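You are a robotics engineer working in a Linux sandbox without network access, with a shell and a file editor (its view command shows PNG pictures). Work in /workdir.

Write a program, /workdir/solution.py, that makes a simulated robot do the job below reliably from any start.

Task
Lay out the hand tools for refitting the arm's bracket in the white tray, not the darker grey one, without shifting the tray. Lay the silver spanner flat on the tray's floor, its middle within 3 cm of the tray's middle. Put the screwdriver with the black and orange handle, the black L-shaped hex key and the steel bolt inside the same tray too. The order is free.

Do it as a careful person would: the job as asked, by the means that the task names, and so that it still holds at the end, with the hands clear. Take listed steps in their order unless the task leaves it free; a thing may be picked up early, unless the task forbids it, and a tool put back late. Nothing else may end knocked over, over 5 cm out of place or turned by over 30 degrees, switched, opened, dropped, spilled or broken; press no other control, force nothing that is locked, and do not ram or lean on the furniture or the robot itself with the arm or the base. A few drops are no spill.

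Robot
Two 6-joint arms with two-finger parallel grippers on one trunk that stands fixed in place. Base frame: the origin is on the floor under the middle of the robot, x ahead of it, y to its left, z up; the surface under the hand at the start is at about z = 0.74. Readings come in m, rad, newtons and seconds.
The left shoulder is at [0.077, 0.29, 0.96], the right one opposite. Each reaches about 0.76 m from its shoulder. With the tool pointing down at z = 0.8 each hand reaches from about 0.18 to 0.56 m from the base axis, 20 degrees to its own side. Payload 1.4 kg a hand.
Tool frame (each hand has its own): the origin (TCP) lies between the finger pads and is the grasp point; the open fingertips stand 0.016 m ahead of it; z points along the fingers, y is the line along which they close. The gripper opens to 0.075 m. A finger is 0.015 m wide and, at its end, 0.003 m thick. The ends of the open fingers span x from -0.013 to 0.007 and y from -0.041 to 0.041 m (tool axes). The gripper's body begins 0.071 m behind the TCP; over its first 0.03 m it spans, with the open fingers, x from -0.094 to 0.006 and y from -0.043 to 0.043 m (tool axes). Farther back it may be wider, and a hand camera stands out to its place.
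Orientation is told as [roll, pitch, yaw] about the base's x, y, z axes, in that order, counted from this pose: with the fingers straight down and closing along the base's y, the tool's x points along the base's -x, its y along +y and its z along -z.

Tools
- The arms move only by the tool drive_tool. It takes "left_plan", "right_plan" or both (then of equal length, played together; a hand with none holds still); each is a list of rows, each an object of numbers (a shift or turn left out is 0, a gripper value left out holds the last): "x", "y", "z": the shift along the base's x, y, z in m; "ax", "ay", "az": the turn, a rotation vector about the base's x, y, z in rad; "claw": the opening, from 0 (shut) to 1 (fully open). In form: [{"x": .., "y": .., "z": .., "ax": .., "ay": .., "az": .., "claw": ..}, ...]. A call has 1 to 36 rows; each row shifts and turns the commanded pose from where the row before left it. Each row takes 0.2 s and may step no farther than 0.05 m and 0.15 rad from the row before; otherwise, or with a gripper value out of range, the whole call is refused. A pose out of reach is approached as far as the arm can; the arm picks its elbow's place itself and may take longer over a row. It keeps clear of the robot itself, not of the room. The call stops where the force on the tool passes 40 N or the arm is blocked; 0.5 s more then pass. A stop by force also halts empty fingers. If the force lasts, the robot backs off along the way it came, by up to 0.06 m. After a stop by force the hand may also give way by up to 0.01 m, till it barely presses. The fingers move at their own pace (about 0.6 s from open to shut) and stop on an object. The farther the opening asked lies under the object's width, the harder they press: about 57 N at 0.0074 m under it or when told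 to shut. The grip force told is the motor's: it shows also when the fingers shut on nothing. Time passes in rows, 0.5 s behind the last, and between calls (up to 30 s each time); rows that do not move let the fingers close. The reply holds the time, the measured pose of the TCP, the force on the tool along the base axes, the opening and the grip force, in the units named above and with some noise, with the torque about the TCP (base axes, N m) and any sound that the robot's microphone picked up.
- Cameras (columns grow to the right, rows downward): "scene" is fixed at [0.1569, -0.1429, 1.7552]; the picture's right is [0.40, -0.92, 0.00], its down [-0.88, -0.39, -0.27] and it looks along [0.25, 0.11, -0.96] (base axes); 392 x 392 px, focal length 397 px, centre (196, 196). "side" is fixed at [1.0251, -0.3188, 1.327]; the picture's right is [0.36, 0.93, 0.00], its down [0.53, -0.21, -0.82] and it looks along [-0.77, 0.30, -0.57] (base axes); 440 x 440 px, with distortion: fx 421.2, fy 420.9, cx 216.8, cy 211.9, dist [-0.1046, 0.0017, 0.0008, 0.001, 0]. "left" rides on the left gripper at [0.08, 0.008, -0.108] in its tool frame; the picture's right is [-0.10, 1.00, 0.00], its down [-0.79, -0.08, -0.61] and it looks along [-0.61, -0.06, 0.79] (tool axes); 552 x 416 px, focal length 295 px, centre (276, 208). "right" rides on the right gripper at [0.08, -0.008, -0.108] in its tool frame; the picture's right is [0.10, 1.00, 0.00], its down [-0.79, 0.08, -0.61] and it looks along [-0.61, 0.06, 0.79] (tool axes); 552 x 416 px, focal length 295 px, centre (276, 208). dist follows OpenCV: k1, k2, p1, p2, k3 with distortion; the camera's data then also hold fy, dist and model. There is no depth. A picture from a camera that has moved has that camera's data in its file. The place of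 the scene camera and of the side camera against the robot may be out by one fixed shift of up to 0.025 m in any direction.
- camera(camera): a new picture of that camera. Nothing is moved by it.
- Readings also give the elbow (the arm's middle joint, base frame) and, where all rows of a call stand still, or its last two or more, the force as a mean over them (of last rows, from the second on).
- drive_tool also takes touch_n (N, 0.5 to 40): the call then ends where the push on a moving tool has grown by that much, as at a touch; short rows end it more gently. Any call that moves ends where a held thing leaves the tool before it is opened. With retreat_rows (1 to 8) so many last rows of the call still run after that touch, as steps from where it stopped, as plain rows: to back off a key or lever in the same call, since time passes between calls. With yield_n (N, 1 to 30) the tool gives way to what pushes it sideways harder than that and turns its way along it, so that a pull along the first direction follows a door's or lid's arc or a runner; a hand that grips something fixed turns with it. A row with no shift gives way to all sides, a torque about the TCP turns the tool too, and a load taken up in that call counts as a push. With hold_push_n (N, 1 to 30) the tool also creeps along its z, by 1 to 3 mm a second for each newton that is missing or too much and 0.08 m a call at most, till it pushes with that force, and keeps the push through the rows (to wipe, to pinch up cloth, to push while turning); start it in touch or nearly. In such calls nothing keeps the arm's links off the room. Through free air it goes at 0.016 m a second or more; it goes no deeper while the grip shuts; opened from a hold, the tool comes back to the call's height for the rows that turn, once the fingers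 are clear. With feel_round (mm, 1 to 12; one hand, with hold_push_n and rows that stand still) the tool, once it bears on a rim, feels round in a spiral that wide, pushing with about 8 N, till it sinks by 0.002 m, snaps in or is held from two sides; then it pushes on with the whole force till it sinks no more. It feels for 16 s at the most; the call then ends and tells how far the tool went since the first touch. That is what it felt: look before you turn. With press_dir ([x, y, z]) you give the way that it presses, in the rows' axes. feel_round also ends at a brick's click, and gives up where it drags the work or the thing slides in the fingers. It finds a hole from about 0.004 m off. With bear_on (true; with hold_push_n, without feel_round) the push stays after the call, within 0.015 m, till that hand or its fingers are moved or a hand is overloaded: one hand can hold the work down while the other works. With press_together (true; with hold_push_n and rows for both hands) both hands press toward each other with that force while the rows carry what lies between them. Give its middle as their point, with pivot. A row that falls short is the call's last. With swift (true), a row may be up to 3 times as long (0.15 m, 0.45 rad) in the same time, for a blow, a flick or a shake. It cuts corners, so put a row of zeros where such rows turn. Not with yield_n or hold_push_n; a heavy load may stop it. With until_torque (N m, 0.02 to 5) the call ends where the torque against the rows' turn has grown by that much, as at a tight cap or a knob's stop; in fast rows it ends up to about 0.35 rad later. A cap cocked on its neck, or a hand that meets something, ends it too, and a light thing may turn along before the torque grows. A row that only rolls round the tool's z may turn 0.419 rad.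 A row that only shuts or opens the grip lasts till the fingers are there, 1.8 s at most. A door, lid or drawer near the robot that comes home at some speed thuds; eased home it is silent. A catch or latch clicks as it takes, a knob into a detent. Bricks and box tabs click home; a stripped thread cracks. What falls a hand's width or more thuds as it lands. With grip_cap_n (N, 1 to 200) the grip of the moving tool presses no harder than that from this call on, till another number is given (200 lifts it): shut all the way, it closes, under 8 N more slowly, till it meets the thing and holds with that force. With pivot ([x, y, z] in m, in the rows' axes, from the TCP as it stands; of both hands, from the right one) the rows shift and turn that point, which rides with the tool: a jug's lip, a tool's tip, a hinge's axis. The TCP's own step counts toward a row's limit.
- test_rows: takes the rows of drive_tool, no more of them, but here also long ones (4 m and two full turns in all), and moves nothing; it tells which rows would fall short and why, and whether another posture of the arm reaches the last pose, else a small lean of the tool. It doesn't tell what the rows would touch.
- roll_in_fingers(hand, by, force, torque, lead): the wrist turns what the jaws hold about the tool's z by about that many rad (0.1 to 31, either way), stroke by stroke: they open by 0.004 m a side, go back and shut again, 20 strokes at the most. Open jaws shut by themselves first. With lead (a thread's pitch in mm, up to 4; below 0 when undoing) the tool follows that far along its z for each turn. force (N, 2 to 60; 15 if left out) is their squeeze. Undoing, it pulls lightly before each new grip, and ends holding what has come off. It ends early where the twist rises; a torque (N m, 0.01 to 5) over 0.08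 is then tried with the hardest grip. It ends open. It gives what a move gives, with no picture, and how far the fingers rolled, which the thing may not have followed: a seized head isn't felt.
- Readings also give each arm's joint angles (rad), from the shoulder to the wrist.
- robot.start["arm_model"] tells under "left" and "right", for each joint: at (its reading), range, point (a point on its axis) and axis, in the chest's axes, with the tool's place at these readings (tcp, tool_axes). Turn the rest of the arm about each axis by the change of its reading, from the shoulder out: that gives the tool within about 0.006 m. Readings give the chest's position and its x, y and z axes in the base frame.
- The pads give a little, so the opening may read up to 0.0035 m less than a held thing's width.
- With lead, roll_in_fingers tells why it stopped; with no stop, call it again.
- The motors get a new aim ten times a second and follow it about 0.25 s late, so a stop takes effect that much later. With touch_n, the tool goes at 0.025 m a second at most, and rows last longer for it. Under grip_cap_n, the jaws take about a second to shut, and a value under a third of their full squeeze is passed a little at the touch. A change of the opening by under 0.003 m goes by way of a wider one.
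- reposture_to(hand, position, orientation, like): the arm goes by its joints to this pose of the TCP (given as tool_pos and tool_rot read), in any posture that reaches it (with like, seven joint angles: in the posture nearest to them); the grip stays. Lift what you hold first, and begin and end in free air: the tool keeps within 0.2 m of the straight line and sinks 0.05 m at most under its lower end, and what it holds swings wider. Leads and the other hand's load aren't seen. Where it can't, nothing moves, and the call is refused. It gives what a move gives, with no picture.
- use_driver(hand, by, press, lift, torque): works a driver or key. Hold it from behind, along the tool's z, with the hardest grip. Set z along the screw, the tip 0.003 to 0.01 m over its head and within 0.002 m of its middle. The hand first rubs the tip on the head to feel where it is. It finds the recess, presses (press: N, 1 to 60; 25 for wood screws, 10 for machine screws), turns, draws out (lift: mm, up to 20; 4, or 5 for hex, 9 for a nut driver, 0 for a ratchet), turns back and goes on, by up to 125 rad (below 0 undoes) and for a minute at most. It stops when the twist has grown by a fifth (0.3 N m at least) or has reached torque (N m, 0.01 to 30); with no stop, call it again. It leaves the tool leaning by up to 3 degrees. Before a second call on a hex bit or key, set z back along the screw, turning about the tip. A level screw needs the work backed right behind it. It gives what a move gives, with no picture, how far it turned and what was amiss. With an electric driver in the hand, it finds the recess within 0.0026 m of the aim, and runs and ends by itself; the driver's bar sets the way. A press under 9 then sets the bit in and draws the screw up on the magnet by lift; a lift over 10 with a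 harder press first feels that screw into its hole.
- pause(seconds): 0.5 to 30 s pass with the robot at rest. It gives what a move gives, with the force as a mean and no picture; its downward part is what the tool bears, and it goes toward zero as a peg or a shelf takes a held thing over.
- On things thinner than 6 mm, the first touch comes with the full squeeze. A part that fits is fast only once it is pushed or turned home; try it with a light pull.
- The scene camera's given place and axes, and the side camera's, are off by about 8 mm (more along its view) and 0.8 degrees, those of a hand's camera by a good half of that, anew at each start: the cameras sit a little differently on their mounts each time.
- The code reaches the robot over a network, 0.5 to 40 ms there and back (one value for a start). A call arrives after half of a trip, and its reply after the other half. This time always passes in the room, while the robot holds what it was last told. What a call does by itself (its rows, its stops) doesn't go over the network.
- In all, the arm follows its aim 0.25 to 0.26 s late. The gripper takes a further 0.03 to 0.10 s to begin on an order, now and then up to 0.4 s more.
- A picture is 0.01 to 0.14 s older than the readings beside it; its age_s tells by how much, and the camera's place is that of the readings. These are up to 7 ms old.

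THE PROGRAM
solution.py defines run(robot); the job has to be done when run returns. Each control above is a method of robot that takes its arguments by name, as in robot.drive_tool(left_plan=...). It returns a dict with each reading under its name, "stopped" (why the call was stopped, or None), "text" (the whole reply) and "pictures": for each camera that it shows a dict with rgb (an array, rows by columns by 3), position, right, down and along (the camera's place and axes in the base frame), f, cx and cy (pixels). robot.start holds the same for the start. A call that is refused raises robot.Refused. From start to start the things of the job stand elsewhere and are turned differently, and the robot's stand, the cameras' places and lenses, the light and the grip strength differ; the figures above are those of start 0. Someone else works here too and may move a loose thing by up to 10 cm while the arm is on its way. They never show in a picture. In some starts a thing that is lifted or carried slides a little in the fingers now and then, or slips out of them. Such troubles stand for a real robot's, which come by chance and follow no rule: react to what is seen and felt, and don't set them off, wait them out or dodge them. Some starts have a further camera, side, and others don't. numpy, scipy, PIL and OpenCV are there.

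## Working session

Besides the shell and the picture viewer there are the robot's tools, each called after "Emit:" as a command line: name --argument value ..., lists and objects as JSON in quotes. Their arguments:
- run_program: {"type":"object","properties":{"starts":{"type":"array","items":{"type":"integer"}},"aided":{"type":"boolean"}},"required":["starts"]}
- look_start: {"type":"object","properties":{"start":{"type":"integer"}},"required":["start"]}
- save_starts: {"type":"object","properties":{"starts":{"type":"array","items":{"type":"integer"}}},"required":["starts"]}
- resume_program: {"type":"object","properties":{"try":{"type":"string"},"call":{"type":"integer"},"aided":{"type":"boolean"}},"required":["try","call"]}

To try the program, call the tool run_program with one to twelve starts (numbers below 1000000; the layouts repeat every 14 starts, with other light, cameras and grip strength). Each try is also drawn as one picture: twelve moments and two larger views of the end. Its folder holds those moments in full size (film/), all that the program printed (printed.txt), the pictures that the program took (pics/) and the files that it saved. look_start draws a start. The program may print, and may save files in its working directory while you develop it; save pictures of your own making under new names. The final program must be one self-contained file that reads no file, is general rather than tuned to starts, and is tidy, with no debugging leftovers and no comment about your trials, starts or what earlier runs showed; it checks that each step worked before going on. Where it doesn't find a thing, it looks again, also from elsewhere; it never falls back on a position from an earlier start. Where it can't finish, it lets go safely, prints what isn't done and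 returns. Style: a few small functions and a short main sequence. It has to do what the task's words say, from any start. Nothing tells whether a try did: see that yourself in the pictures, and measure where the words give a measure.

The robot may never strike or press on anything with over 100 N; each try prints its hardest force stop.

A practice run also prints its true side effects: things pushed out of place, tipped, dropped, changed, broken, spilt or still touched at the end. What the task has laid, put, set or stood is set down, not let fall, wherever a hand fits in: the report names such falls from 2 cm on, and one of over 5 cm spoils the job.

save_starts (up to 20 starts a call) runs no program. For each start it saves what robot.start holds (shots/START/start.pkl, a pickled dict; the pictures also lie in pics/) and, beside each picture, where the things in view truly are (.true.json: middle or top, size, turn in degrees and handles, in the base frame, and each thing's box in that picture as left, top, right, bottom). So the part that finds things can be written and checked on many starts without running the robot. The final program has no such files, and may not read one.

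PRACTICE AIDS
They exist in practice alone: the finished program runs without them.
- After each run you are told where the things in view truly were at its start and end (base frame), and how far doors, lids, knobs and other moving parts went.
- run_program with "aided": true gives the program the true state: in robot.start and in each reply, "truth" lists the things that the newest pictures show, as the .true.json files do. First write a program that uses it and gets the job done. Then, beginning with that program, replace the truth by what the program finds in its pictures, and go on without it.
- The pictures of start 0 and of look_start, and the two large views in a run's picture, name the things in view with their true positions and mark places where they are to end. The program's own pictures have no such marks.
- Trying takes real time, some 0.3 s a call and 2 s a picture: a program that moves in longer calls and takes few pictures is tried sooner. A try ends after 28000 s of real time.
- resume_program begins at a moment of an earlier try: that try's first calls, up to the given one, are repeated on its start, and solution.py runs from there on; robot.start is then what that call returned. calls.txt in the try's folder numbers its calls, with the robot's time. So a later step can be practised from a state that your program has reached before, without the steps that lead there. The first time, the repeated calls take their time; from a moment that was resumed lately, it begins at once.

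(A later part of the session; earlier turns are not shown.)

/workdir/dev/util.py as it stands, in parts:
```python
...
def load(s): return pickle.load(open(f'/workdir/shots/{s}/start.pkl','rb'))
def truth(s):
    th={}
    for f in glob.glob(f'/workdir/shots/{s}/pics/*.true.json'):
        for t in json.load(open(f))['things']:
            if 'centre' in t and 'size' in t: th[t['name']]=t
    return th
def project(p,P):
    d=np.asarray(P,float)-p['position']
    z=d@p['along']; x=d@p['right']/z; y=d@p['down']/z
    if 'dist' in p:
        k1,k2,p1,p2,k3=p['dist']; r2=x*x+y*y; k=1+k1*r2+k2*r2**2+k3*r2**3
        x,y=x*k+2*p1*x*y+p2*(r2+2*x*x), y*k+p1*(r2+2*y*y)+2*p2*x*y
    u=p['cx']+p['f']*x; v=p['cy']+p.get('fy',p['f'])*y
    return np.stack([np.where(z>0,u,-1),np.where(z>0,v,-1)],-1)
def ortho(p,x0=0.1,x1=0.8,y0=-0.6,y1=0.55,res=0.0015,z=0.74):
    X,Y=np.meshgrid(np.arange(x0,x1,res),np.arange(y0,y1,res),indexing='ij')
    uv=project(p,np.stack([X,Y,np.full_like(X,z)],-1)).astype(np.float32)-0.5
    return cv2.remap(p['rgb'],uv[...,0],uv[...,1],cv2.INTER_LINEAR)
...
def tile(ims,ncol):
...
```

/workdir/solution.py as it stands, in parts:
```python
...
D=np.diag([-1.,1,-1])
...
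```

Emit:
run_program --starts '[1,4,6]' --aided true

```text
start 1: the program ran to its end; ended at 68 s after 63 calls; force stops 0; side effects: none; picture: runs/004_start1/film.png
truly, at the start (base frame, m): spanner middle [0.359, -0.29, 0.744], turned 0.0 degrees; white tray top [0.49, -0.072, 0.743], turned 81.0 degrees; cross screwdriver middle [0.45, 0.157, 0.755], turned 13.0 degrees; white tray middle [0.49, -0.072, 0.757], turned 81.0 degrees; hex key middle [0.212, -0.123, 0.742], turned 73.0 degrees; bolt middle [0.242, 0.013, 0.749], turned 104.0 degrees; red wooden block middle [0.53, 0.27, 0.76], turned -110.0 degrees; small cup middle [0.539, -0.488, 0.78], turned -110.0 degrees; foam windscreen middle [0.72, -0.167, 0.777], turned -26.0 degrees; yellow wooden block middle [0.63, 0.24, 0.76], turned -76.0 degrees
truly, at the end (base frame, m): spanner middle [0.359, -0.29, 0.744], turned 0.0 degrees; white tray top [0.49, -0.072, 0.743], turned 81.0 degrees; cross screwdriver middle [0.45, 0.157, 0.755], turned 13.0 degrees; white tray middle [0.49, -0.072, 0.757], turned 81.0 degrees; hex key middle [0.212, -0.123, 0.742], turned 73.0 degrees; bolt middle [0.242, 0.013, 0.749], turned 104.0 degrees; red wooden block middle [0.53, 0.27, 0.76], turned -110.0 degrees; green wooden block middle [0.52, 0.45, 0.76], turned -59.0 degrees; small cup middle [0.539, -0.488, 0.78], turned -110.0 degrees; blue wooden block middle [0.58, 0.35, 0.76], turned -93.0 degrees; yellow corn tub middle [0.53, 0.57, 0.768], turned -60.0 degrees; yellow wooden block middle [0.63, 0.24, 0.76], turned -76.0 degrees
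truly, parts that move: microphone mute button slides from 0 (shut) to 2 (open) mm: -0 at the start, -0 to -0 on the way, -0 at the end

start 4: the program ran to its end; ended at 68 s after 63 calls; force stops 0; side effects: none; picture: runs/004_start4/film.png
truly, at the start (base frame, m): spanner middle [0.614, -0.445, 0.744], turned 0.0 degrees; white tray top [0.592, -0.059, 0.743], turned -85.0 degrees; cross screwdriver middle [0.439, 0.166, 0.755], turned -21.0 degrees; white tray middle [0.592, -0.059, 0.757], turned -85.0 degrees; hex key middle [0.367, -0.222, 0.742], turned -52.0 degrees; bolt middle [0.329, -0.001, 0.749], turned 46.0 degrees; yellow pole clamp middle [0.259, -0.6, 0.618], slid to -0.0 (shut -0.547, open 0.514); clamp thumb screw middle [0.25, -0.63, 0.617], turned to 0.0 degrees (shut 0.0, open 180.0)
truly, at the end (base frame, m): spanner middle [0.614, -0.445, 0.744], turned 0.0 degrees; white tray top [0.592, -0.059, 0.743], turned -85.0 degrees; cross screwdriver middle [0.439, 0.166, 0.755], turned -21.0 degrees; white tray middle [0.592, -0.059, 0.757], turned -85.0 degrees; hex key middle [0.367, -0.222, 0.742], turned -52.0 degrees; bolt middle [0.329, -0.001, 0.749], turned 46.0 degrees; green wooden block middle [0.62, 0.4, 0.76], turned -59.0 degrees; red wooden block middle [0.63, 0.22, 0.76], turned -110.0 degrees; yellow pole clamp middle [0.259, -0.6, 0.618], slid to -0.0 (shut -0.547, open 0.514)
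truly, parts that move: yellow pole clamp slides from -547 (shut) to 514 (open) mm: -0 at the start, -0 to -0 on the way, -0 at the end; clamp thumb screw turns from 0 (shut) to 180 (open) degrees: 0 at the start, 0 to 0 on the way, 0 at the end

start 6: the program ran to its end; ended at 69 s after 63 calls; force stops 0; side effects: none; picture: runs/004_start6/film.png
truly, at the start (base frame, m): spanner middle [0.423, -0.389, 0.744], turned 0.0 degrees; white tray top [0.55, -0.08, 0.743], turned -90.0 degrees; cross screwdriver middle [0.443, 0.157, 0.755], turned -36.0 degrees; white tray middle [0.55, -0.08, 0.757], turned -90.0 degrees; hex key middle [0.356, -0.18, 0.742], turned 136.0 degrees; bolt middle [0.295, 0.118, 0.749], turned 77.0 degrees; red wooden block middle [0.58, 0.22, 0.76], turned -110.0 degrees
truly, at the end (base frame, m): spanner middle [0.423, -0.389, 0.744], turned 0.0 degrees; white tray top [0.55, -0.08, 0.743], turned -90.0 degrees; cross screwdriver middle [0.443, 0.157, 0.755], turned -36.0 degrees; white tray middle [0.55, -0.08, 0.757], turned -90.0 degrees; hex key middle [0.356, -0.18, 0.742], turned 136.0 degrees; bolt middle [0.295, 0.118, 0.749], turned 77.0 degrees; green wooden block middle [0.57, 0.4, 0.76], turned -59.0 degrees; red wooden block middle [0.58, 0.22, 0.76], turned -110.0 degrees; blue wooden block middle [0.63, 0.3, 0.76], turned -93.0 degrees; small cup middle [0.589, -0.538, 0.78], turned -110.0 degrees
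truly, parts that move: yellow pole clamp slides from -547 (shut) to 514 (open) mm: -0 at the start, -0 to -0 on the way, -0 at the end
```

```bash
cd /workdir; cat > dev/ba.py <<'E'
import sys; sys.path.insert(0,'/workdir/dev')
from util import *
from scipy.spatial.transform import Rotation as R
from scipy.optimize import least_squares
np.set_printoptions(precision=1,suppress=True,linewidth=200)
log=pickle.load(open(sys.argv[1],'rb'))
views=[(t,c,r,r['pictures'][c]) for t,c,r in log if c!='scene']
res=0.0008; x0,y0=0.1,-0.7
sift=cv2.SIFT_create(4000,contrastThreshold=0.015,edgeThreshold=20)
def back(p,uv,Rm=None,pos=None,f=None):
    f=f or p['f']
    A=np.array([p['right'],p['down'],p['along']]).T
    if Rm is not None: A=Rm@A
    pos=p['position'] if pos is None else pos
    d=np.c_[(uv[:,0]-p['cx'])/f,(uv[:,1]-p['cy'])/f,np.ones(len(uv))]@A.T
    t=(0.74-pos[2])/d[:,2]
    return (pos+d*t[:,None])[:,:2],t
F=[]
for t,c,r,p in views:
    o=ortho(p,x0,0.9,y0,0.7,res); of=o.astype(float)+1
    wood=((of[...,2]/of[...,0]<0.75)&(of[...,1]/of[...,0]>0.62)&(of[...,1]/of[...,0]<0.97)&(of[...,0]>80)).astype(np.uint8)
    wood=cv2.erode(cv2.morphologyEx(wood,cv2.MORPH_CLOSE,np.ones((3,3))),np.ones((13,13)))
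    kp,de=sift.detectAndCompute(o[...,2].copy(),wood)
    xy=np.array([[x0+k.pt[1]*res,y0+k.pt[0]*res,0.74] for k in kp])
    F.append((xy[:,:2],project(p,xy),de))
pairs=[]
for i in range(len(views)):
  for j in range(i):
    m=cv2.BFMatcher().knnMatch(F[i][2],F[j][2],k=2)
    m=np.array([(a.queryIdx,a.trainIdx) for a,b in m if a.distance<0.8*b.distance and np.linalg.norm(F[i][0][a.queryIdx]-F[j][0][a.trainIdx])<0.06])
    if len(m)<15: continue
    H,inl=cv2.findHomography(F[i][0][m[:,0]],F[j][0][m[:,1]],cv2.RANSAC,0.001)
    if H is None or inl.sum()<15: continue
    m=m[inl.ravel()>0]; m=m[np.random.permutation(len(m))[:40]]
    pairs.append((i,j,F[i][1][m[:,0]],F[j][1][m[:,1]]))
print('pairs',len(pairs),np.bincount([p[0] for p in pairs]+[p[1] for p in pairs]))
n=len(views); D=np.diag([-1.,1,-1])
def pose(x,i):
    t,c,r,p=views[i]; tcp=np.array(r[c+'_tool_pos']); T=R.from_euler('xyz',r[c+'_tool_rot']).as_matrix()@D
    Rm=R.from_rotvec(x[6*i:6*i+3]).as_matrix(); k=6*n+(0 if c=='left' else 4)
    return Rm,tcp+x[6*i+3:6*i+6]+Rm@(p['position']-tcp+T@x[k:k+3]),p['f']*(1+x[k+3])
def fun(x):
    P=[pose(x,i) for i in range(n)]; out=[]
    for i,j,a,b in pairs:
        A,ta=back(views[i][3],a,*P[i]); B,tb=back(views[j][3],b,*P[j])
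        out.append(((A-B)/((ta+tb)[:,None]/295*0.5)).ravel())
    X=x[:6*n].reshape(n,6)
    out+= [X[:,3:].ravel()/0.004,X[:,:3].ravel()/0.2,x[6*n:]/0.05]
    return np.concatenate(out)
s=least_squares(fun,np.zeros(6*n+8),loss='soft_l1',x_scale=0.01,max_nfev=30); x=s.x
print('rms',np.sqrt(np.mean(s.fun**2)),'mount mm / f permille',x[6*n:]*1000)
for i,(t,c,r,p) in enumerate(views):
    T=R.from_euler('xyz',r[c+'_tool_rot']).as_matrix()@D
    print(c[0],t.ljust(44),'rot base',np.degrees(x[6*i:6*i+3]),'tool',np.degrees(T.T@x[6*i:6*i+3]),'pos',x[6*i+3:6*i+6]*1000)
E
time python3 dev/ba.py runs/004_start4/log.pkl; time python3 dev/ba.py runs/004_start1/log.pkl
```

```text
pairs 223 [18 18 16 12 19 18 15  4  1 12 19 25 21 19 15 21 13 13 12 22 16 14  5  2  6 20 24 19 16 11]
pairs 174 [12 13 12 10 14 11 10  6  2  6 11 15 11 16 10 13 11 12 14 15 14 12  9  5  6 17 21 18 12 10]Traceback (most recent call last):
  File "/workdir/dev/ba.py", line 50, in <module>
    s=least_squares(fun,np.zeros(6*n+8),loss='soft_l1',x_scale=0.01,max_nfev=30); x=s.x
    return func(*args, **kwargs)
    vector_fun = VectorFunction(
        fun_wrapped,
    ...<6 lines>...
        workers=workers
    )
    self._update_fun()
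    ~~~~~~~~~~~~~~~~^^
    self.f = self.fun_wrapped(xp_copy(self.x))
             ~~~~~~~~~~~~~~~~^^^^^^^^^^^^^^^^^
    return np.atleast_1d(self.fun(x))
                         ~~~~~~~~^^^
    return self.f(x, *self.args, **self.kwargs)
           ~~~~~~^^^^^^^^^^^^^^^^^^^^^^^^^^^^^^
  File "/workdir/dev/ba.py", line 43, in fun
    P=[pose(x,i) for i in range(n)]; out=[]
       ~~~~^^^^^
  File "/workdir/dev/ba.py", line 39, in pose
    t,c,r,p=views[i]; tcp=np.array(r[c+'_tool_pos']); T=R.from_euler('xyz',r[c+'_tool_rot']).as_matrix()@D
                                   ~^^^^^^^^^^^^^^^
KeyError: 'right_tool_pos'

real	0m19.723s
user	0m23.075s
sys	0m2.760s
Traceback (most recent call last):
  File "/workdir/dev/ba.py", line 50, in <module>
    s=least_squares(fun,np.zeros(6*n+8),loss='soft_l1',x_scale=0.01,max_nfev=30); x=s.x
  File "/workdir/dev/ba.py", line 43, in fun
    P=[pose(x,i) for i in range(n)]; out=[]
       ~~~~^^^^^
  File "/workdir/dev/ba.py", line 39, in pose
    t,c,r,p=views[i]; tcp=np.array(r[c+'_tool_pos']); T=R.from_euler('xyz',r[c+'_tool_rot']).as_matrix()@D
                                   ~^^^^^^^^^^^^^^^
KeyError: 'right_tool_pos'

real	0m31.124s
user	0m49.560s
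sys	0m1.312s
```

```bash
cd /workdir; python3 - <<'E'
import re
s=open('dev/ba.py').read()
s=s.replace("def pose(x,i):\n    t,c,r,p=views[i]; tcp=np.array(r[c+'_tool_pos']); T=R.from_euler('xyz',r[c+'_tool_rot']).as_matrix()@D",
"""def toolpose(c,p):
    s=1 if c=='left' else -1
    al=np.array([-0.6095,-0.0597*s,0.7905]); ri=np.array([-0.0975*s,0.9952,0]); M=np.array([ri,np.cross(al,ri),al]).T
    T=np.array([p['right'],p['down'],p['along']]).T@M.T
    return p['position']-T@[0.08,0.008*s,-0.1076],T
TP=[toolpose(c,p) for t,c,r,p in views]
def pose(x,i):
    t,c,r,p=views[i]; tcp,T=TP[i]""")
s=s.replace("    T=R.from_euler('xyz',r[c+'_tool_rot']).as_matrix()@D\n    print","    T=TP[i][1]\n    print")
open('dev/ba.py','w').write(s)
E
time python3 dev/ba.py runs/004_start4/log.pkl; time python3 dev/ba.py runs/004_start1/log.pkl
```

```text
pairs 223 [18 18 16 12 19 18 15  4  1 12 19 25 21 19 15 21 13 13 12 22 16 14  5  2  6 20 24 19 16 11]
rms 0.5234659570527184 mount mm / f permille [-11.1  -2.    8.    1.5  -2.1  -1.4  -6.8   1.1]
r ([0.3, 0.25, 0.98], [0, 0, 0])               rot base [-0.3 -0.4  3. ] tool [ 0.4 -0.4 -3. ] pos [-0.7 -0.2  0.6]
r ([0.3, 0.25, 0.88], [0, 0, 0])               rot base [-0.4 -0.3  3.1] tool [ 0.3 -0.3 -3.1] pos [-0.6 -0.   0.6]
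r ([0.35, 0.25, 0.84], [0, 0, 0])              rot base [-0.3 -0.3  3.2] tool [ 0.4 -0.3 -3.2] pos [-0.9  0.9  0.9]
r ([0.35, 0.25, 0.86], [0, 0, 1.0])            rot base [-0.  -0.   3.3] tool [-0.  -0.  -3.3] pos [-1.  -0.2  0.7]
r ([0.35, 0.25, 0.86], [0, 0, -1.2])           rot base [-0.4 -0.8  2.9] tool [ 0.9  0.1 -2.9] pos [-0.8  0.2  0.5]
r ([0.42, 0.3, 0.95], [0, 0, 0])               rot base [-0.2 -0.2  3.3] tool [ 0.2 -0.2 -3.3] pos [0.5 0.5 0.8]
r ([0.45, 0.3, 0.86], [0, 0, 0])               rot base [-0.3 -0.1  3.3] tool [ 0.3 -0.1 -3.3] pos [0.1 0.8 0.4]
r ([0.52, 0.28, 0.88], [0, -0.4, 0])           rot base [-1.3  0.4  2.8] tool [ 0.2  0.4 -3.1] pos [-0.4 -2.1  2.2]
r ([0.6, 0.28, 0.88], [0, -0.5, 0])            rot base [-1.6  0.1  2.7] tool [ 0.1  0.1 -3.1] pos [ 0.4  0.9 -0.2]
r ([0.52, 0.03, 0.9], [0, -0.4, -0.5])         rot base [-2.1 -0.8  2.7] tool [ 1.   0.3 -3.3] pos [ 0.6  0.2 -0.3]
r ([0.42, 0.05, 0.95], [0, 0, -0.5])           rot base [-1.3 -0.6  2.9] tool [ 1.1  0.1 -3.1] pos [ 0.9  1.1 -1.3]
r ([0.33, 0.05, 0.95], [0, 0, 0])              rot base [-1.2 -0.2  2.9] tool [ 0.9 -0.2 -3. ] pos [ 0.6  0.2 -1.5]
r ([0.33, 0.05, 0.85], [0, 0, 0])              rot base [-1.2 -0.2  2.9] tool [ 0.9 -0.2 -3. ] pos [ 0.8 -1.2 -1.1]
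r ([0.33, 0.0, 0.85], [0, 0, -1.5])            rot base [-1.  -1.3  2.8] tool [ 1.1  0.9 -3. ] pos [ 0.5 -0.2 -2.5]
r ([0.25, 0.33, 0.98], [0, 0, 0])              rot base [-0.5 -0.3  3.2] tool [ 0.2 -0.3 -3.2] pos [-0.9  0.   0.5]
l ([0.3, 0.25, 0.98], [0, 0, 0])               rot base [-0.6 -1.  -1.3] tool [ 0.5 -1.   1.3] pos [-0.7  0.2  0.7]
l ([0.3, 0.25, 0.88], [0, 0, 0])               rot base [-0.5 -0.9 -1.4] tool [ 0.5 -0.9  1.4] pos [-0.1 -0.6  0.9]
l ([0.35, 0.25, 0.84], [0, 0, 0])              rot base [-0.5 -0.9 -1.5] tool [ 0.5 -0.9  1.5] pos [ 0.5 -0.9  0.4]
l ([0.35, 0.25, 0.86], [0, 0, 1.0])            rot base [-0.3 -1.  -1.5] tool [ 0.9 -0.3  1.5] pos [-0.  -0.4  0.7]
l ([0.35, 0.25, 0.86], [0, 0, -1.2])           rot base [-0.8 -0.5 -1.2] tool [-0.2 -0.9  1.2] pos [ 0.1 -0.3  0.2]
l ([0.42, 0.3, 0.95], [0, 0, 0])               rot base [-0.7 -1.  -1.6] tool [ 0.7 -1.   1.6] pos [ 0.4 -0.7  0.8]
l ([0.45, 0.3, 0.86], [0, 0, 0])               rot base [-0.6 -0.9 -1.5] tool [ 0.6 -0.9  1.5] pos [ 0.5 -0.9  0.4]
l ([0.52, 0.28, 0.88], [0, -0.4, 0])           rot base [-0.1 -0.5 -1.5] tool [ 0.7 -0.5  1.4] pos [-0.5  1.7  1.2]
l ([0.6, 0.28, 0.88], [0, -0.5, 0])            rot base [ 0.2 -0.8 -1.4] tool [ 0.5 -0.8  1.3] pos [-0.3  1.4  0.3]
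l ([0.52, 0.03, 0.9], [0, -0.4, -0.5])         rot base [ 0.5 -0.5 -1.5] tool [ 0.  -0.2  1.7] pos [-0.  -0.7 -0.7]
l ([0.42, 0.05, 0.95], [0, 0, -0.5])           rot base [ 0.1 -0.5 -1.3] tool [-0.2 -0.4  1.3] pos [ 0.3 -0.6 -1.3]
l ([0.33, 0.05, 0.95], [0, 0, 0])              rot base [ 0.2 -0.5 -1.3] tool [-0.  -0.5  1.3] pos [-0.2 -0.2 -1.3]
l ([0.33, 0.05, 0.85], [0, 0, 0])              rot base [ 0.1 -0.6 -1.3] tool [ 0.  -0.5  1.4] pos [ 0.7  1.2 -1.3]
l ([0.33, 0.0, 0.85], [0, 0, -1.5])            rot base [ 0.1 -0.4 -1.2] tool [-0.2  0.1  1.3] pos [ 1.   0.5 -2.2]
l ([0.25, 0.33, 0.98], [0, 0, 0])              rot base [-0.6 -1.1 -1.5] tool [ 0.7 -1.1  1.4] pos [-0.7 -0.7  0.7]
pairs 174 [12 13 12 10 14 11 10  6  2  6 11 15 11 16 10 13 11 12 14 15 14 12  9  5  6 17 21 18 12 10]
rms 0.4683825073045155 mount mm / f permille [ 6.3  1.4 -1.7  3.2 -1.6 -5.2 -1.   3. ]
r ([0.3, 0.25, 0.98], [0, 0, 0])               rot base [-1.4  1.   2.4] tool [ 1.4  1.  -2.4] pos [-0.2 -1.8  1.4]
r ([0.3, 0.25, 0.88], [0, 0, 0])               rot base [-1.5  0.9  2.4] tool [ 1.4  0.9 -2.4] pos [-0.2 -0.9  0.6]
r ([0.35, 0.25, 0.84], [0, 0, 0])              rot base [-1.4  1.   2.6] tool [ 1.4  1.  -2.6] pos [-0.3  1.   0.9]
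r ([0.35, 0.25, 0.86], [0, 0, 1.0])            rot base [-1.3  1.5  2.7] tool [ 1.9 -0.3 -2.7] pos [-0.1 -2.  -0.4]
r ([0.35, 0.25, 0.86], [0, 0, -1.2])           rot base [-1.4  0.7  2.3] tool [-0.1  1.6 -2.3] pos [-3.3 -0.   1.1]
r ([0.42, 0.3, 0.95], [0, 0, 0])               rot base [-1.1  1.3  2.6] tool [ 1.   1.3 -2.6] pos [0.4 1.4 1.1]
r ([0.45, 0.3, 0.86], [0, 0, 0])               rot base [-1.   1.4  2.5] tool [ 1.   1.4 -2.5] pos [0.7 1.6 0.9]
r ([0.52, 0.28, 0.88], [0, -0.4, 0])           rot base [-1.8  1.7  1.7] tool [ 1.   1.7 -2.3] pos [-0.   0.3 -1.3]
r ([0.6, 0.28, 0.88], [0, -0.5, 0])            rot base [-2.   1.7  1.5] tool [ 1.   1.7 -2.3] pos [ 0.2  2.2 -2.5]
r ([0.52, 0.03, 0.9], [0, -0.4, -0.5])         rot base [-3.   0.2  1.5] tool [ 1.7  1.6 -2.4] pos [-0.4  0.5 -1.6]
r ([0.42, 0.05, 0.95], [0, 0, -0.5])           rot base [-2.3 -0.1  2.1] tool [ 1.7  1.  -2.4] pos [ 1.3 -1.1 -0.5]
r ([0.33, 0.05, 0.95], [0, 0, 0])              rot base [-2.6  0.3  2.2] tool [ 2.4  0.3 -2.4] pos [ 2.4 -3.  -0.3]
r ([0.33, 0.05, 0.85], [0, 0, 0])              rot base [-2.6  0.2  2.2] tool [ 2.4  0.2 -2.5] pos [ 2.8 -3.5 -0.2]
r ([0.33, 0.0, 0.85], [0, 0, -1.5])            rot base [-2.3 -0.6  2.1] tool [ 0.6  2.3 -2.2] pos [-0.7 -3.2  0. ]
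r ([0.25, 0.33, 0.98], [0, 0, 0])              rot base [-1.   1.4  2.4] tool [ 0.8  1.4 -2.5] pos [-1.2  0.6  0.6]
l ([0.3, 0.25, 0.98], [0, 0, 0])               rot base [ 1.3  0.7 -0.4] tool [-1.2  0.7  0.4] pos [0.1 1.7 1.5]
l ([0.3, 0.25, 0.88], [0, 0, 0])               rot base [ 1.3  0.8 -0.4] tool [-1.3  0.8  0.4] pos [0.4 1.6 0.6]
l ([0.35, 0.25, 0.84], [0, 0, 0])              rot base [ 1.2  0.8 -0.7] tool [-1.2  0.8  0.7] pos [0.8 0.2 0.7]
l ([0.35, 0.25, 0.86], [0, 0, 1.0])            rot base [ 1.   0.9 -0.7] tool [-1.3 -0.4  0.7] pos [-0.2  2.6 -0.1]
l ([0.35, 0.25, 0.86], [0, 0, -1.2])           rot base [ 1.6  0.8 -0.4] tool [0.2 1.8 0.4] pos [-1.7  0.1  1.1]
l ([0.42, 0.3, 0.95], [0, 0, 0])               rot base [ 0.9  1.1 -0.7] tool [-0.9  1.1  0.7] pos [ 0.3 -1.4  1.3]
l ([0.45, 0.3, 0.86], [0, 0, 0])               rot base [ 0.9  1.1 -0.7] tool [-0.9  1.1  0.7] pos [ 0.8 -2.3  0.4]
l ([0.52, 0.28, 0.88], [0, -0.4, 0])           rot base [ 0.9  1.6 -0. ] tool [-0.8  1.6  0.4] pos [-0.4 -0.5 -0.3]
l ([0.6, 0.28, 0.88], [0, -0.5, 0])            rot base [ 0.8  1.5 -0.1] tool [-0.6  1.5  0.5] pos [-0.  -0.5 -1.4]
l ([0.52, 0.03, 0.9], [0, -0.4, -0.5])         rot base [ 2.   0.9 -0.1] tool [-1.2  1.8  0.7] pos [-2.1 -1.6 -0.7]
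l ([0.42, 0.05, 0.95], [0, 0, -0.5])           rot base [ 1.8  0.5 -0.3] tool [-1.3  1.3  0.5] pos [ 0.2  1.  -1.1]
l ([0.33, 0.05, 0.95], [0, 0, 0])              rot base [ 1.9  0.3 -0.3] tool [-1.8  0.3  0.5] pos [ 1.3  2.3 -1.4]
l ([0.33, 0.05, 0.85], [0, 0, 0])              rot base [ 1.9  0.3 -0.5] tool [-1.8  0.3  0.6] pos [ 1.3  2.  -1.2]
l ([0.33, 0.0, 0.85], [0, 0, -1.5])            rot base [ 2.5 -0.3 -0.3] tool [-0.5  2.4  0.3] pos [-1.1  2.1 -0.7]
l ([0.25, 0.33, 0.98], [0, 0, 0])              rot base [ 0.7  1.1 -0.6] tool [-0.7  1.1  0.6] pos [-1.2 -0.6  0.8]
real	1m22.562s
user	1m35.392s
sys	0m2.244s

real	1m10.418s
user	1m33.264s
sys	0m2.126s
```

```bash
cd /workdir
cat > dev/o2.py <<'E'
import sys; sys.path.insert(0,'/workdir/dev')
from util import *
log=pickle.load(open('runs/003_start0/log.pkl','rb'))
def plane(p,o,a,b,ra,rb,res,gam=1.0,grid=0.01):
    A,B=np.meshgrid(np.arange(*ra,res),np.arange(*rb,res))
    P=np.array(o)+A[...,None]*np.array(a)+B[...,None]*np.array(b)
    uv=project(p,P).astype(np.float32)-0.5
    im=cv2.remap(p['rgb'],uv[...,0],uv[...,1],cv2.INTER_CUBIC)[:,:,::-1]
    im=(255*np.clip(im/255*gam,0,1)).astype(np.uint8).copy()
    for x in np.arange(np.ceil(ra[0]/grid),ra[1]/grid):
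        for y in np.arange(np.ceil(rb[0]/grid),rb[1]/grid):
            cv2.circle(im,(int(round((x*grid-ra[0])/res)),int(round((y*grid-rb[0])/res))),1 if x or y else 3,(255,255,0) if x%5 or y%5 else (0,0,255),-1)
    return im
a=plane(log[0][2]['pictures']['left'],[0.4163,-0.1217+0.04,0.9022],[1,0,0],[0,0,-1],(-0.11,0.12),(-0.15,0.04),0.0004,2.8)
b=plane(log[2][2]['pictures']['left'],[0.419,-0.121,0.895],[1,0,0],[0,0,-1],(-0.11,0.12),(-0.15,0.04),0.0004,2.8)
c=plane(log[4][2]['pictures']['left'],[0.419,-0.121,0.895],[1,0,0],[0,0,-1],(-0.11,0.12),(-0.15,0.04),0.0004,2.8)
cv2.imwrite('dev/m1.png',tile([a,b,c],3))
E
python3 dev/o2.py
```

```text
(no output)
```

View /workdir/dev/m1.png

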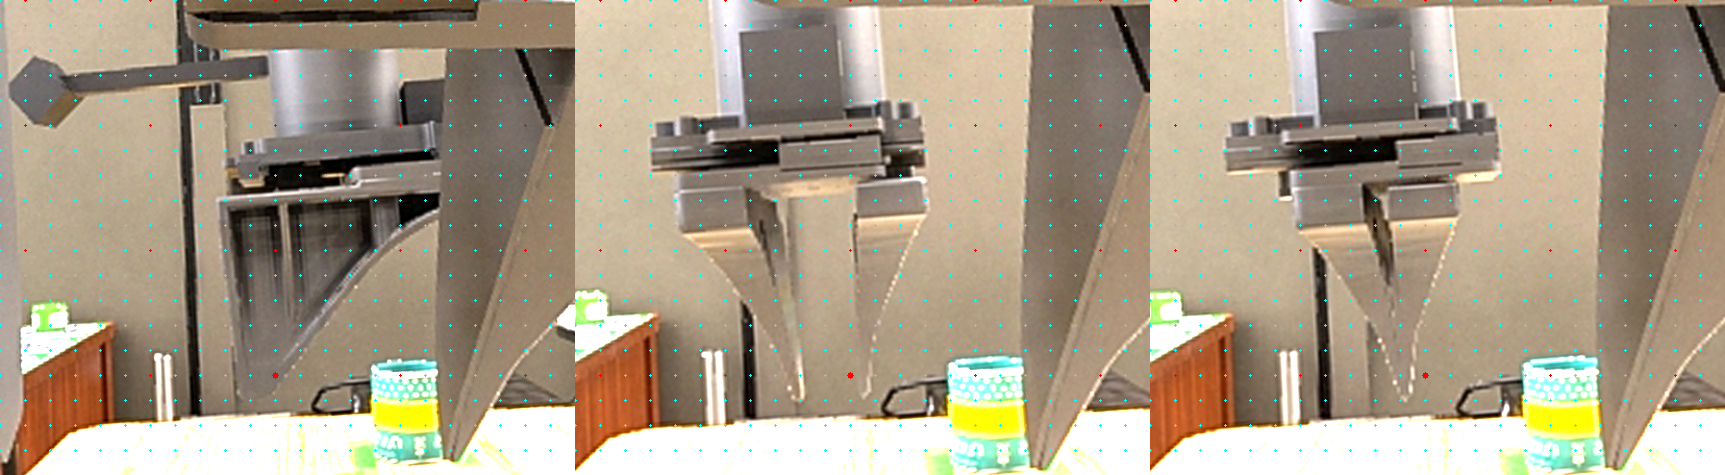

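```bash
cd /workdir; cat > dev/tips.py <<'E'
import sys; sys.path.insert(0,'/workdir/dev')
from util import *
from scipy.optimize import least_squares
np.set_printoptions(precision=1,suppress=True,linewidth=200)
def tips(pics):
    b=np.max([cv2.GaussianBlur(p['rgb'][...,0],(3,3),0) for p in pics],0)
    thr=0.5*np.median(b[:130])
    m=cv2.morphologyEx((b<thr).astype(np.uint8),cv2.MORPH_OPEN,np.ones((3,3)))
    n,lab=cv2.connectedComponents(m); k=np.bincount(lab[m>0]).argmax(); m=lab==k
    out=[]
    for a,c in((120,272),(280,432)):
        v,u=np.nonzero(m[:,a:c]); top=v<=v.min()+2
        out.append((a+u[top].mean()+.5,v.min()))
    return np.array(out),m
def mount(c):
    s=1 if c=='left' else -1
    al=np.array([-0.6095,-0.0597*s,0.7905]); ri=np.array([-0.0975*s,0.9952,0]); return np.array([0.08,0.008*s,-0.1076]),np.array([ri,np.cross(al,ri),al]).T
def fit(c,uv,tip=(0.003,0.039,0.014)):
    pos,M=mount(c)
    P=np.array([[tip[0],-tip[1],tip[2]],tip])
    def f(x):
        d=(P-pos-x)@M; return (d[:,:2]/d[:,2:]*294.8+[276,208]-uv).ravel()
    s=least_squares(f,np.zeros(3)); return s.x*1000,s.fun
if __name__=='__main__':
    ims=[]
    for s in(1,4,6):
        log=pickle.load(open(f'runs/004_start{s}/log.pkl','rb'))
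        for c in('left','right'):
            pics=[r['pictures'][c] for t,cc,r in log if cc==c]
            uv,m=tips(pics[:4]); print(s,c,uv.ravel(),*fit(c,uv))
            im=pics[0]['rgb'][:,:,::-1].copy(); im[m]//=2; im[m,2]+=100; ims.append(im)
    cv2.imwrite('dev/m1.png',cv2.resize(tile(ims,3),None,fx=.6,fy=.6))
    X=[]
    for s in range(20):
        for c in('left','right'):
            uv,m=tips([load(s)['pictures'][c]]); x,r=fit(c,uv)
            if abs(r).max()<2 and abs(x).max()<25: X.append(x)
    X=np.array(X); print(len(X),X.mean(0),X.std(0),abs(X).max(0))
E
python3 dev/tips.py
```

```text
1 left [196.8 185.  355.8 171. ] [-0.8 -0.1 -1.1] [-0.  -0.4  0.   0.4]
1 right [197.2 157.  363.1 172. ] [-9.2 -1.2  0.3] [-0.   0.3  0.  -0.3]
4 left [190.3 167.  370.5 152. ] [-15.8  -3.2   8.3] [ 0.   0.4 -0.  -0.4]
4 right [194.8 158.  354.5 173. ] [-5.9  1.1 -4.2] [-0.1  0.6  0.1 -0.6]
6 left [187.3 184.  353.3 171. ] [-4.5  2.4  4. ] [ 0.   0.5 -0.  -0.4]
6 right [191.7 173.  356.3 187. ] [-2.6  1.   3.7] [-0.   0.2  0.  -0.2]Traceback (most recent call last):
  File "/workdir/dev/tips.py", line 36, in <module>
    uv,m=tips([load(s)['pictures'][c]]); x,r=fit(c,uv)
         ~~~~^^^^^^^^^^^^^^^^^^^^^^^^^^
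  File "/workdir/dev/tips.py", line 12, in tips
    v,u=np.nonzero(m[:,a:c]); top=v<=v.min()+2
                                     ~~~~~^^
    return umr_minimum(a, axis, None, out, keepdims, initial, where)
ValueError: zero-size array to reduction operation minimum which has no identity
```

View /workdir/dev/m1.png

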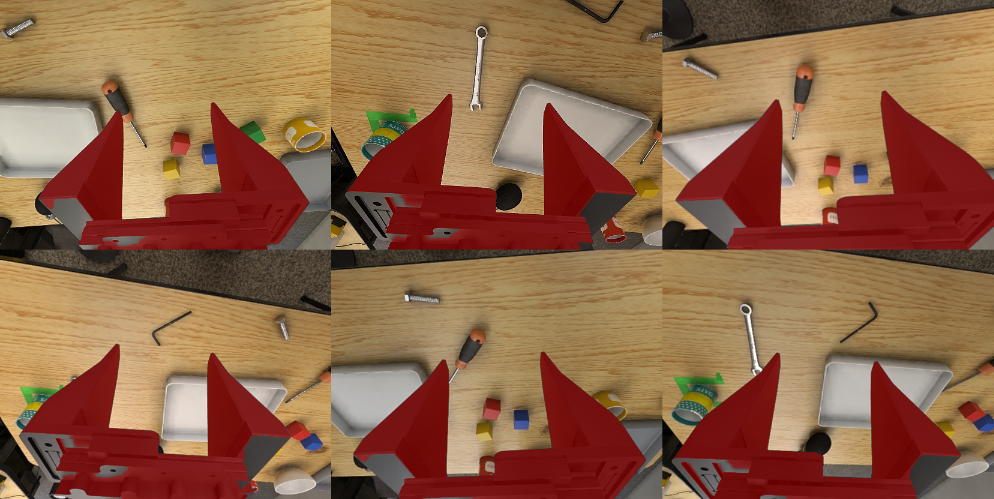

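```bash
cd /workdir; cat > dev/tips2.py <<'E'
from tips import *
for tip in[(0.003,0.039,0.014),(0.007,0.039,0.013)]:
    X=[]
    for s in range(20):
        for c in('left','right'):
            try: uv,m=tips([load(s)['pictures'][c]]); x,r=fit(c,uv,tip)
            except Exception: continue
            if abs(r).max()<1.5 and abs(x).max()<25: X.append(x)
    X=np.array(X); print(len(X),X.mean(0),X.std(0),abs(X).max(0))
E
python3 dev/tips2.py
```

```text
26 [-3.1 -0.7  0.1] [3.2 3.7 3.8] [9.7 9.  8.4]
26 [ 0.9 -0.7 -0.9] [3.2 3.7 3.8] [8.  9.  9.4]
```

```bash
cd /workdir; cat > dev/cal.py <<'E'
import sys,time; sys.path.insert(0,'/workdir/dev')
from util import *
from scipy.optimize import least_squares
from scipy.spatial.transform import Rotation
import itertools
np.set_printoptions(precision=1,suppress=True,linewidth=200)
TABLE=0.74
def mount(side):
    along=np.array([0.6095,-0.0597*side,-0.7905]); right=np.array([0.0975*side,0.9952,0])
    return np.array([-0.08,0.008*side,0.1076]),np.column_stack([right,np.cross(along,right),along])
def axes(p): return np.column_stack([p['right'],p['down'],p['along']])
def finger_mask(pics):
    red=np.max([cv2.GaussianBlur(p['rgb'][...,0],(3,3),0) for p in pics],0)
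    dark=cv2.morphologyEx(np.uint8(red<0.5*np.median(red[:130])),cv2.MORPH_OPEN,np.ones((3,3)))
    labels=cv2.connectedComponents(dark)[1]
    return labels==np.bincount(labels[dark>0]).argmax()
def mount_shift(side,mask,p):
    seen=[]
    for a,c in((120,272),(280,432)):
        v,u=np.nonzero(mask[:,a:c]); seen.append((a+u[v<=v.min()+2].mean()+.5,v.min()))
    pos,M=mount(side); tips=np.array([[-.006,-.039,-.0135],[-.006,.039,-.0135]])
    def f(x):
        d=(tips-pos-x)@M; return (d[:,:2]/d[:,2:]*p['f']+[p['cx'],p['cy']]-seen).ravel()
    return least_squares(f,np.zeros(3)).x
def correct(p,side,shift,turn):
    pos,M=mount(side); A=axes(p)@M.T; tcp=p['position']-A@pos; A=A@Rotation.from_rotvec(turn).as_matrix()
    r,d,a=(A@M).T
    return dict(p,position=tcp+A@(pos+shift),right=r,down=d,along=a)
def back(p,uv,z):
    d=np.c_[(uv-[p['cx'],p['cy']])/p['f'],np.ones(len(uv))]@axes(p).T
    return (p['position']+d*((z-p['position'][2])/d[:,2:]))[:,:2]
def calibrate(side,pics,verbose=True):
    mask=finger_mask(pics); shift=mount_shift(side,mask,pics[0])
    F=[]; res=0.001
    for p in pics:
        p=correct(p,side,shift,np.zeros(3))
        x0,y0=p['position'][:2]+[0,-0.35]
        o=ortho(p,x0,x0+.45,y0,y0+.7,res); of=o.astype(float)+1
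        wood=np.uint8((of[...,2]/of[...,0]<0.8)&(of[...,1]/of[...,0]>0.62)&(of[...,0]>80))
        wood=cv2.erode(cv2.morphologyEx(wood,cv2.MORPH_CLOSE,np.ones((3,3))),np.ones((13,13)))
        kp,de=cv2.SIFT_create(2000,contrastThreshold=0.015,edgeThreshold=20).detectAndCompute(o[...,2].copy(),wood)
        xy=np.array([[x0+k.pt[1]*res,y0+k.pt[0]*res,0.74] for k in kp]); F.append((xy[:,:2],project(p,xy),de))
    pairs=[]
    for i,j in itertools.combinations(range(len(pics)),2):
        near=np.uint8(np.linalg.norm(F[i][0][:,None]-F[j][0],axis=2)<0.05)
        m=cv2.BFMatcher().knnMatch(F[i][2],F[j][2],k=2,mask=near)
        m=np.array([(k[0].queryIdx,k[0].trainIdx) for k in m if len(k)==2 and k[0].distance<0.7*k[1].distance])
        if len(m)<20: continue
        H,inl=cv2.findHomography(F[i][0][m[:,0]],F[j][0][m[:,1]],cv2.RANSAC,0.001)
        if H is None or inl.sum()<20: continue
        m=m[inl.ravel()>0]; pairs.append((i,j,F[i][1][m[:,0]],F[j][1][m[:,1]]))
    def f(x):
        P=[correct(p,side,shift,x[:3]) for p in pics]
        return np.concatenate([(back(P[i],a,x[3])-back(P[j],b,x[3])).ravel()*1000/np.sqrt(len(a)) for i,j,a,b in pairs])
    s=least_squares(f,[0,0,0,TABLE])
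    if verbose: print(side,'shift',shift*1000,'turn',np.degrees(s.x[:3]),'table %.4f'%s.x[3],[len(p[2]) for p in pairs],'rms mm %.2f'%np.sqrt(2*s.cost/len(pairs)))
    return shift,s.x[:3],mask
if __name__=='__main__':
    rows=[]
    for s in(1,4,6):
        log=pickle.load(open(f'runs/004_start{s}/log.pkl','rb')); th=truth(s)
        for c,side in(('right',-1),('left',1)):
            pics=[r['pictures'][c] for t,cc,r in log if cc==c]
            t=time.time(); shift,turn,mask=calibrate(side,[pics[i] for i in(14,0,5,10)]); print(time.time()-t)
            for n in (('spanner','hex key') if side<0 else ('cross screwdriver','bolt')):
                T=th[n]; a=np.radians(T['yaw']); best=None
                for p in pics:
                    p=correct(p,side,shift,turn); A,B=np.meshgrid(np.arange(-.12,.12,.0004),np.arange(-.03,.03,.0004))
                    P=np.array(T['centre'])+A[...,None]*[np.cos(a),np.sin(a),0]+B[...,None]*[-np.sin(a),np.cos(a),0]
                    uv=project(p,P).astype(np.float32)-.5
                    vis=cv2.remap(np.uint8(~mask),uv[...,0],uv[...,1],0)
                    sel=abs(A)<T['size'][0]/2+.005
                    sc=vis[sel].mean()*10+(p['position'][2]-.74)/np.linalg.norm(p['position']-T['centre'])-np.linalg.norm(p['position']-T['centre'])
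                    if best is None or sc>best[0]: best=(sc,cv2.remap(p['rgb'],uv[...,0],uv[...,1],cv2.INTER_CUBIC)[:,:,::-1].copy())
                im=best[1]
                for x in range(0,600,25):
                    for y in range(0,150,25): cv2.circle(im,(x,y),1 if (x,y)!=(300,75) else 3,(255,255,0) if (x-300)%125 else (0,0,255),-1)
                rows.append(im)
    cv2.imwrite('dev/m1.png',tile([rows[4*k+i] for i in range(4) for k in range(3)],3))
E
python3 dev/cal.py
```

```text
-1 shift [ 6.1 -1.2  0.4] turn [-3.2  1.9  2. ] table 0.7395 [133, 41, 44] rms mm 5.30
0.7789480686187744
1 shift [-2.2  0.   1.6] turn [ 3.7  1.8 -0.4] table 0.7377 [158, 52, 57] rms mm 4.88
0.6918210983276367
-1 shift [2.9 1.1 4.7] turn [-0.5 -0.   2.9] table 0.7370 [133, 57, 88] rms mm 1.45
0.42371058464050293
1 shift [12.8 -3.2 -7.9] turn [-0.4 -0.5 -0.8] table 0.7375 [151, 26, 55] rms mm 1.77
0.44608497619628906
-1 shift [-0.4  1.  -3.1] turn [ 2.4 -2.4  0.8] table 0.7455 [169, 58, 77] rms mm 2.48
0.514578104019165
1 shift [ 1.5  2.4 -3.5] turn [0.1 1.3 2.5] table 0.7346 [226, 66, 77] rms mm 2.72
0.5364658832550049
```

View /workdir/dev/m1.png

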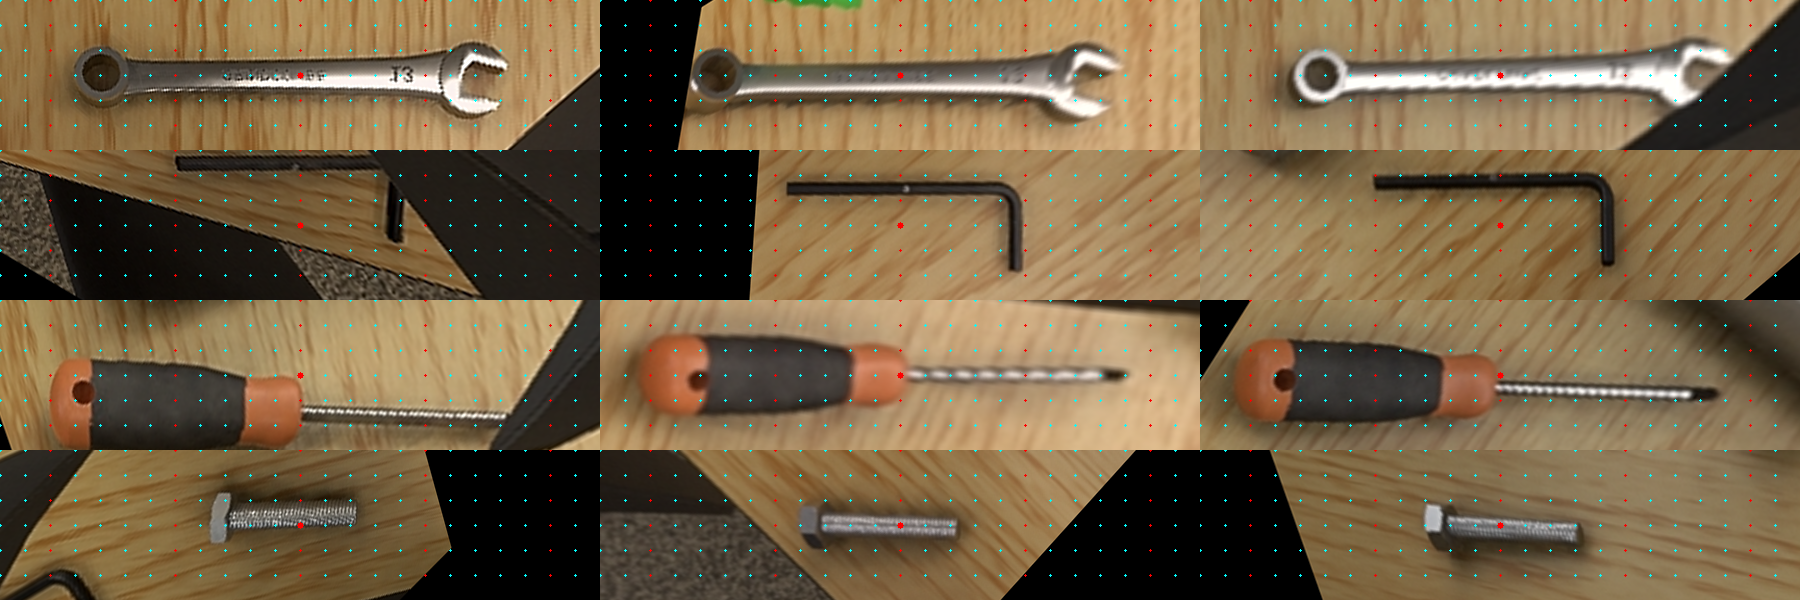

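```bash
cd /workdir; python3 - <<'E'
s=open('dev/ba.py').read()
s=s.replace("def fun(x):","""import cal
SH={}
for c,side in(('left',1),('right',-1)):
    pics=[v[3] for v in views if v[1]==c][:5]; SH[c]=D@cal.mount_shift(side,cal.finger_mask(pics),pics[0])
def fun(x):""")
s=s.replace("T@x[k:k+3]),p['f']*(1+x[k+3])","T@SH[c]),p['f']").replace("X[:,3:].ravel()/0.004","X[:,3:].ravel()/0.01").replace("max_nfev=30","max_nfev=10")
s=s[:s.index("for i,(t,c,r,p) in enumerate(views):\n    T=TP")]+"""
pickle.dump([(c,TP[i][0],TP[i][1]@D,x[6*i:6*i+6]) for i,(t,c,r,p) in enumerate(views)],open(sys.argv[1].replace('log','ba'),'wb'))
"""
open('dev/ba2.py','w').write(s)
E
for s in 1 4 6; do python3 dev/ba2.py runs/004_start$s/log.pkl | tail -1; done
cat > dev/mod.py <<'E'
import pickle,numpy as np
from scipy.spatial.transform import Rotation as R
np.set_printoptions(precision=1,suppress=True,linewidth=200)
for s in(1,4,6):
  B=pickle.load(open(f'runs/004_start{s}/ba.pkl','rb'))
  for c,side in(('right',-1),('left',1)):
    V=[b for b in B if b[0]==c]; Y=np.degrees(np.concatenate([b[3][:3] for b in V])); Pe=np.array([b[3][3:] for b in V])*1000
    out={}
    for name in('tool','base','head','link','link+tool','link+base','link+base+tool'):
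        A=[]
        for _,p,T,x in V:
            W=p+T@[.044,0,.1664]; psi=np.arctan2(W[1]-.3*side,W[0]-.06); H=R.from_euler('z',psi).as_matrix()
            z=T[:,2]; xx=np.cross(H[:,1],z); xx/=np.linalg.norm(xx); L=np.column_stack([xx,np.cross(z,xx),z])
            d=dict(tool=T,base=np.eye(3),head=H,link=L); A.append(np.hstack([d[k] for k in name.split('+')]))
        A=np.vstack(A); x=np.linalg.lstsq(A,Y,rcond=1e-2)[0]; r=(A@x-Y).reshape(-1,3)
        print(s,c,name.ljust(15),x,'max res %.2f'%np.linalg.norm(r,axis=1).max())
    print('   pos err mean',Pe.mean(0),'min',Pe.min(0),'max',Pe.max(0))
E
python3 dev/mod.py
```

```text
rms 2.2605330403329984 mount mm / f permille [0. 0. 0. 0. 0. 0. 0. 0.]
rms 1.2137173147599685 mount mm / f permille [0. 0. 0. 0. 0. 0. 0. 0.]
rms 0.8479939351237057 mount mm / f permille [0. 0. 0. 0. 0. 0. 0. 0.]
1 right tool            [-0.6  0.2  0.6] max res 1.54
1 right base            [-0.7 -0.   0.5] max res 1.59
1 right head            [-0.7  0.3  0.5] max res 1.46
1 right link            [-0.6  0.3  0.6] max res 1.42
1 right link+tool       [-0.3  0.4  0.3 -0.3 -0.1  0.3] max res 1.51
1 right link+base       [-0.6  1.9  0.3  0.4 -1.7  0.3] max res 1.12
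1 right link+base+tool  [-0.2  2.1  0.   0.4 -1.7  0.5 -0.5 -0.1  0. ] max res 1.08
   pos err mean [-2.9 -5.7 -4.5] min [ -8.9 -14.4 -12.9] max [ 9.3 -0.4  0.5]
1 left tool            [ 0.4  0.2 -0.5] max res 1.42
1 left base            [ 0.5  0.  -0.4] max res 1.37
1 left head            [ 0.5  0.3 -0.4] max res 1.36
1 left link            [ 0.4  0.3 -0.5] max res 1.35
1 left link+tool       [ 0.4  0.5 -0.2  0.1 -0.3 -0.2] max res 1.37
1 left link+base       [ 0.1  1.3 -0.3  0.1 -1.1 -0.1] max res 1.10
1 left link+base+tool  [-0.1  1.5 -0.1  0.1 -1.2 -0.2  0.2 -0.2 -0.1] max res 1.11
   pos err mean [ 2.9  5.7 -3.8] min [ -1.4   2.4 -11.3] max [ 6.   9.4 -1. ]
4 right tool            [-0.5 -0.1  1.7] max res 1.49
4 right base            [-0.5 -0.3  1.6] max res 1.60
4 right head            [-0.6 -0.1  1.6] max res 1.58
4 right link            [-0.5 -0.1  1.7] max res 1.50
4 right link+tool       [-0.3 -0.2  0.8 -0.2  0.1  0.8] max res 1.50
4 right link+base       [-0.8  1.   1.1  0.6 -0.9  0.6] max res 1.23
4 right link+base+tool  [-0.5  0.9  0.5  0.6 -1.   0.8 -0.3  0.1  0.5] max res 1.23
   pos err mean [-2.3 -0.2 -0.9] min [ -7.4 -11.1  -4.9] max [4.9 5.9 3.4]
4 left tool            [ 0.2 -0.3 -1.5] max res 1.36
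4 left base            [ 0.3 -0.3 -1.5] max res 1.41
4 left head            [ 0.4 -0.2 -1.5] max res 1.40
4 left link            [ 0.2 -0.2 -1.5] max res 1.36
4 left link+tool       [ 0.2  0.1 -0.8  0.  -0.3 -0.8] max res 1.36
4 left link+base       [ 0.6  0.2 -0.7 -0.4 -0.3 -0.9] max res 1.11
4 left link+base+tool  [ 0.5  0.5 -0.4 -0.5 -0.3 -0.9  0.1 -0.3 -0.4] max res 1.10
   pos err mean [2.3 0.2 1.6] min [-1.8 -2.5 -4.8] max [4.4 2.9 7.6]
6 right tool            [ 0.4 -0.3 -0.2] max res 0.82
6 right base            [ 0.5 -0.1 -0.1] max res 0.78
6 right head            [ 0.4 -0.3 -0.1] max res 0.83
6 right link            [ 0.4 -0.3 -0.2] max res 0.83
6 right link+tool       [ 0.1 -0.3 -0.1  0.3  0.  -0.1] max res 0.72
6 right link+base       [-0.2 -0.9  1.1  0.5  0.7 -1.2] max res 0.60
6 right link+base+tool  [-0.5 -0.9  0.7  0.5  0.8 -1.5  0.4 -0.   0.7] max res 0.44
   pos err mean [-3.2  1.1  5. ] min [-5.9 -7.4 -1.4] max [-0.4  6.3 13.9]
6 left tool            [-0.2  0.1  0.3] max res 0.52
6 left base            [-0.2  0.1  0.3] max res 0.74
6 left head            [-0.2  0.   0.3] max res 0.68
6 left link            [-0.2  0.   0.3] max res 0.67
6 left link+tool       [-0.1 -0.2  0.2 -0.1  0.2  0.2] max res 0.54
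6 left link+base       [-0.4  0.3  0.2  0.1 -0.3  0.2] max res 0.53
6 left link+base+tool  [-0.4  0.1  0.1  0.2 -0.3  0.2 -0.1  0.2  0.1] max res 0.41
   pos err mean [ 3.2 -1.1 -2.8] min [ -4.8 -10.9  -4.8] max [ 7.   7.2 -1.2]
```

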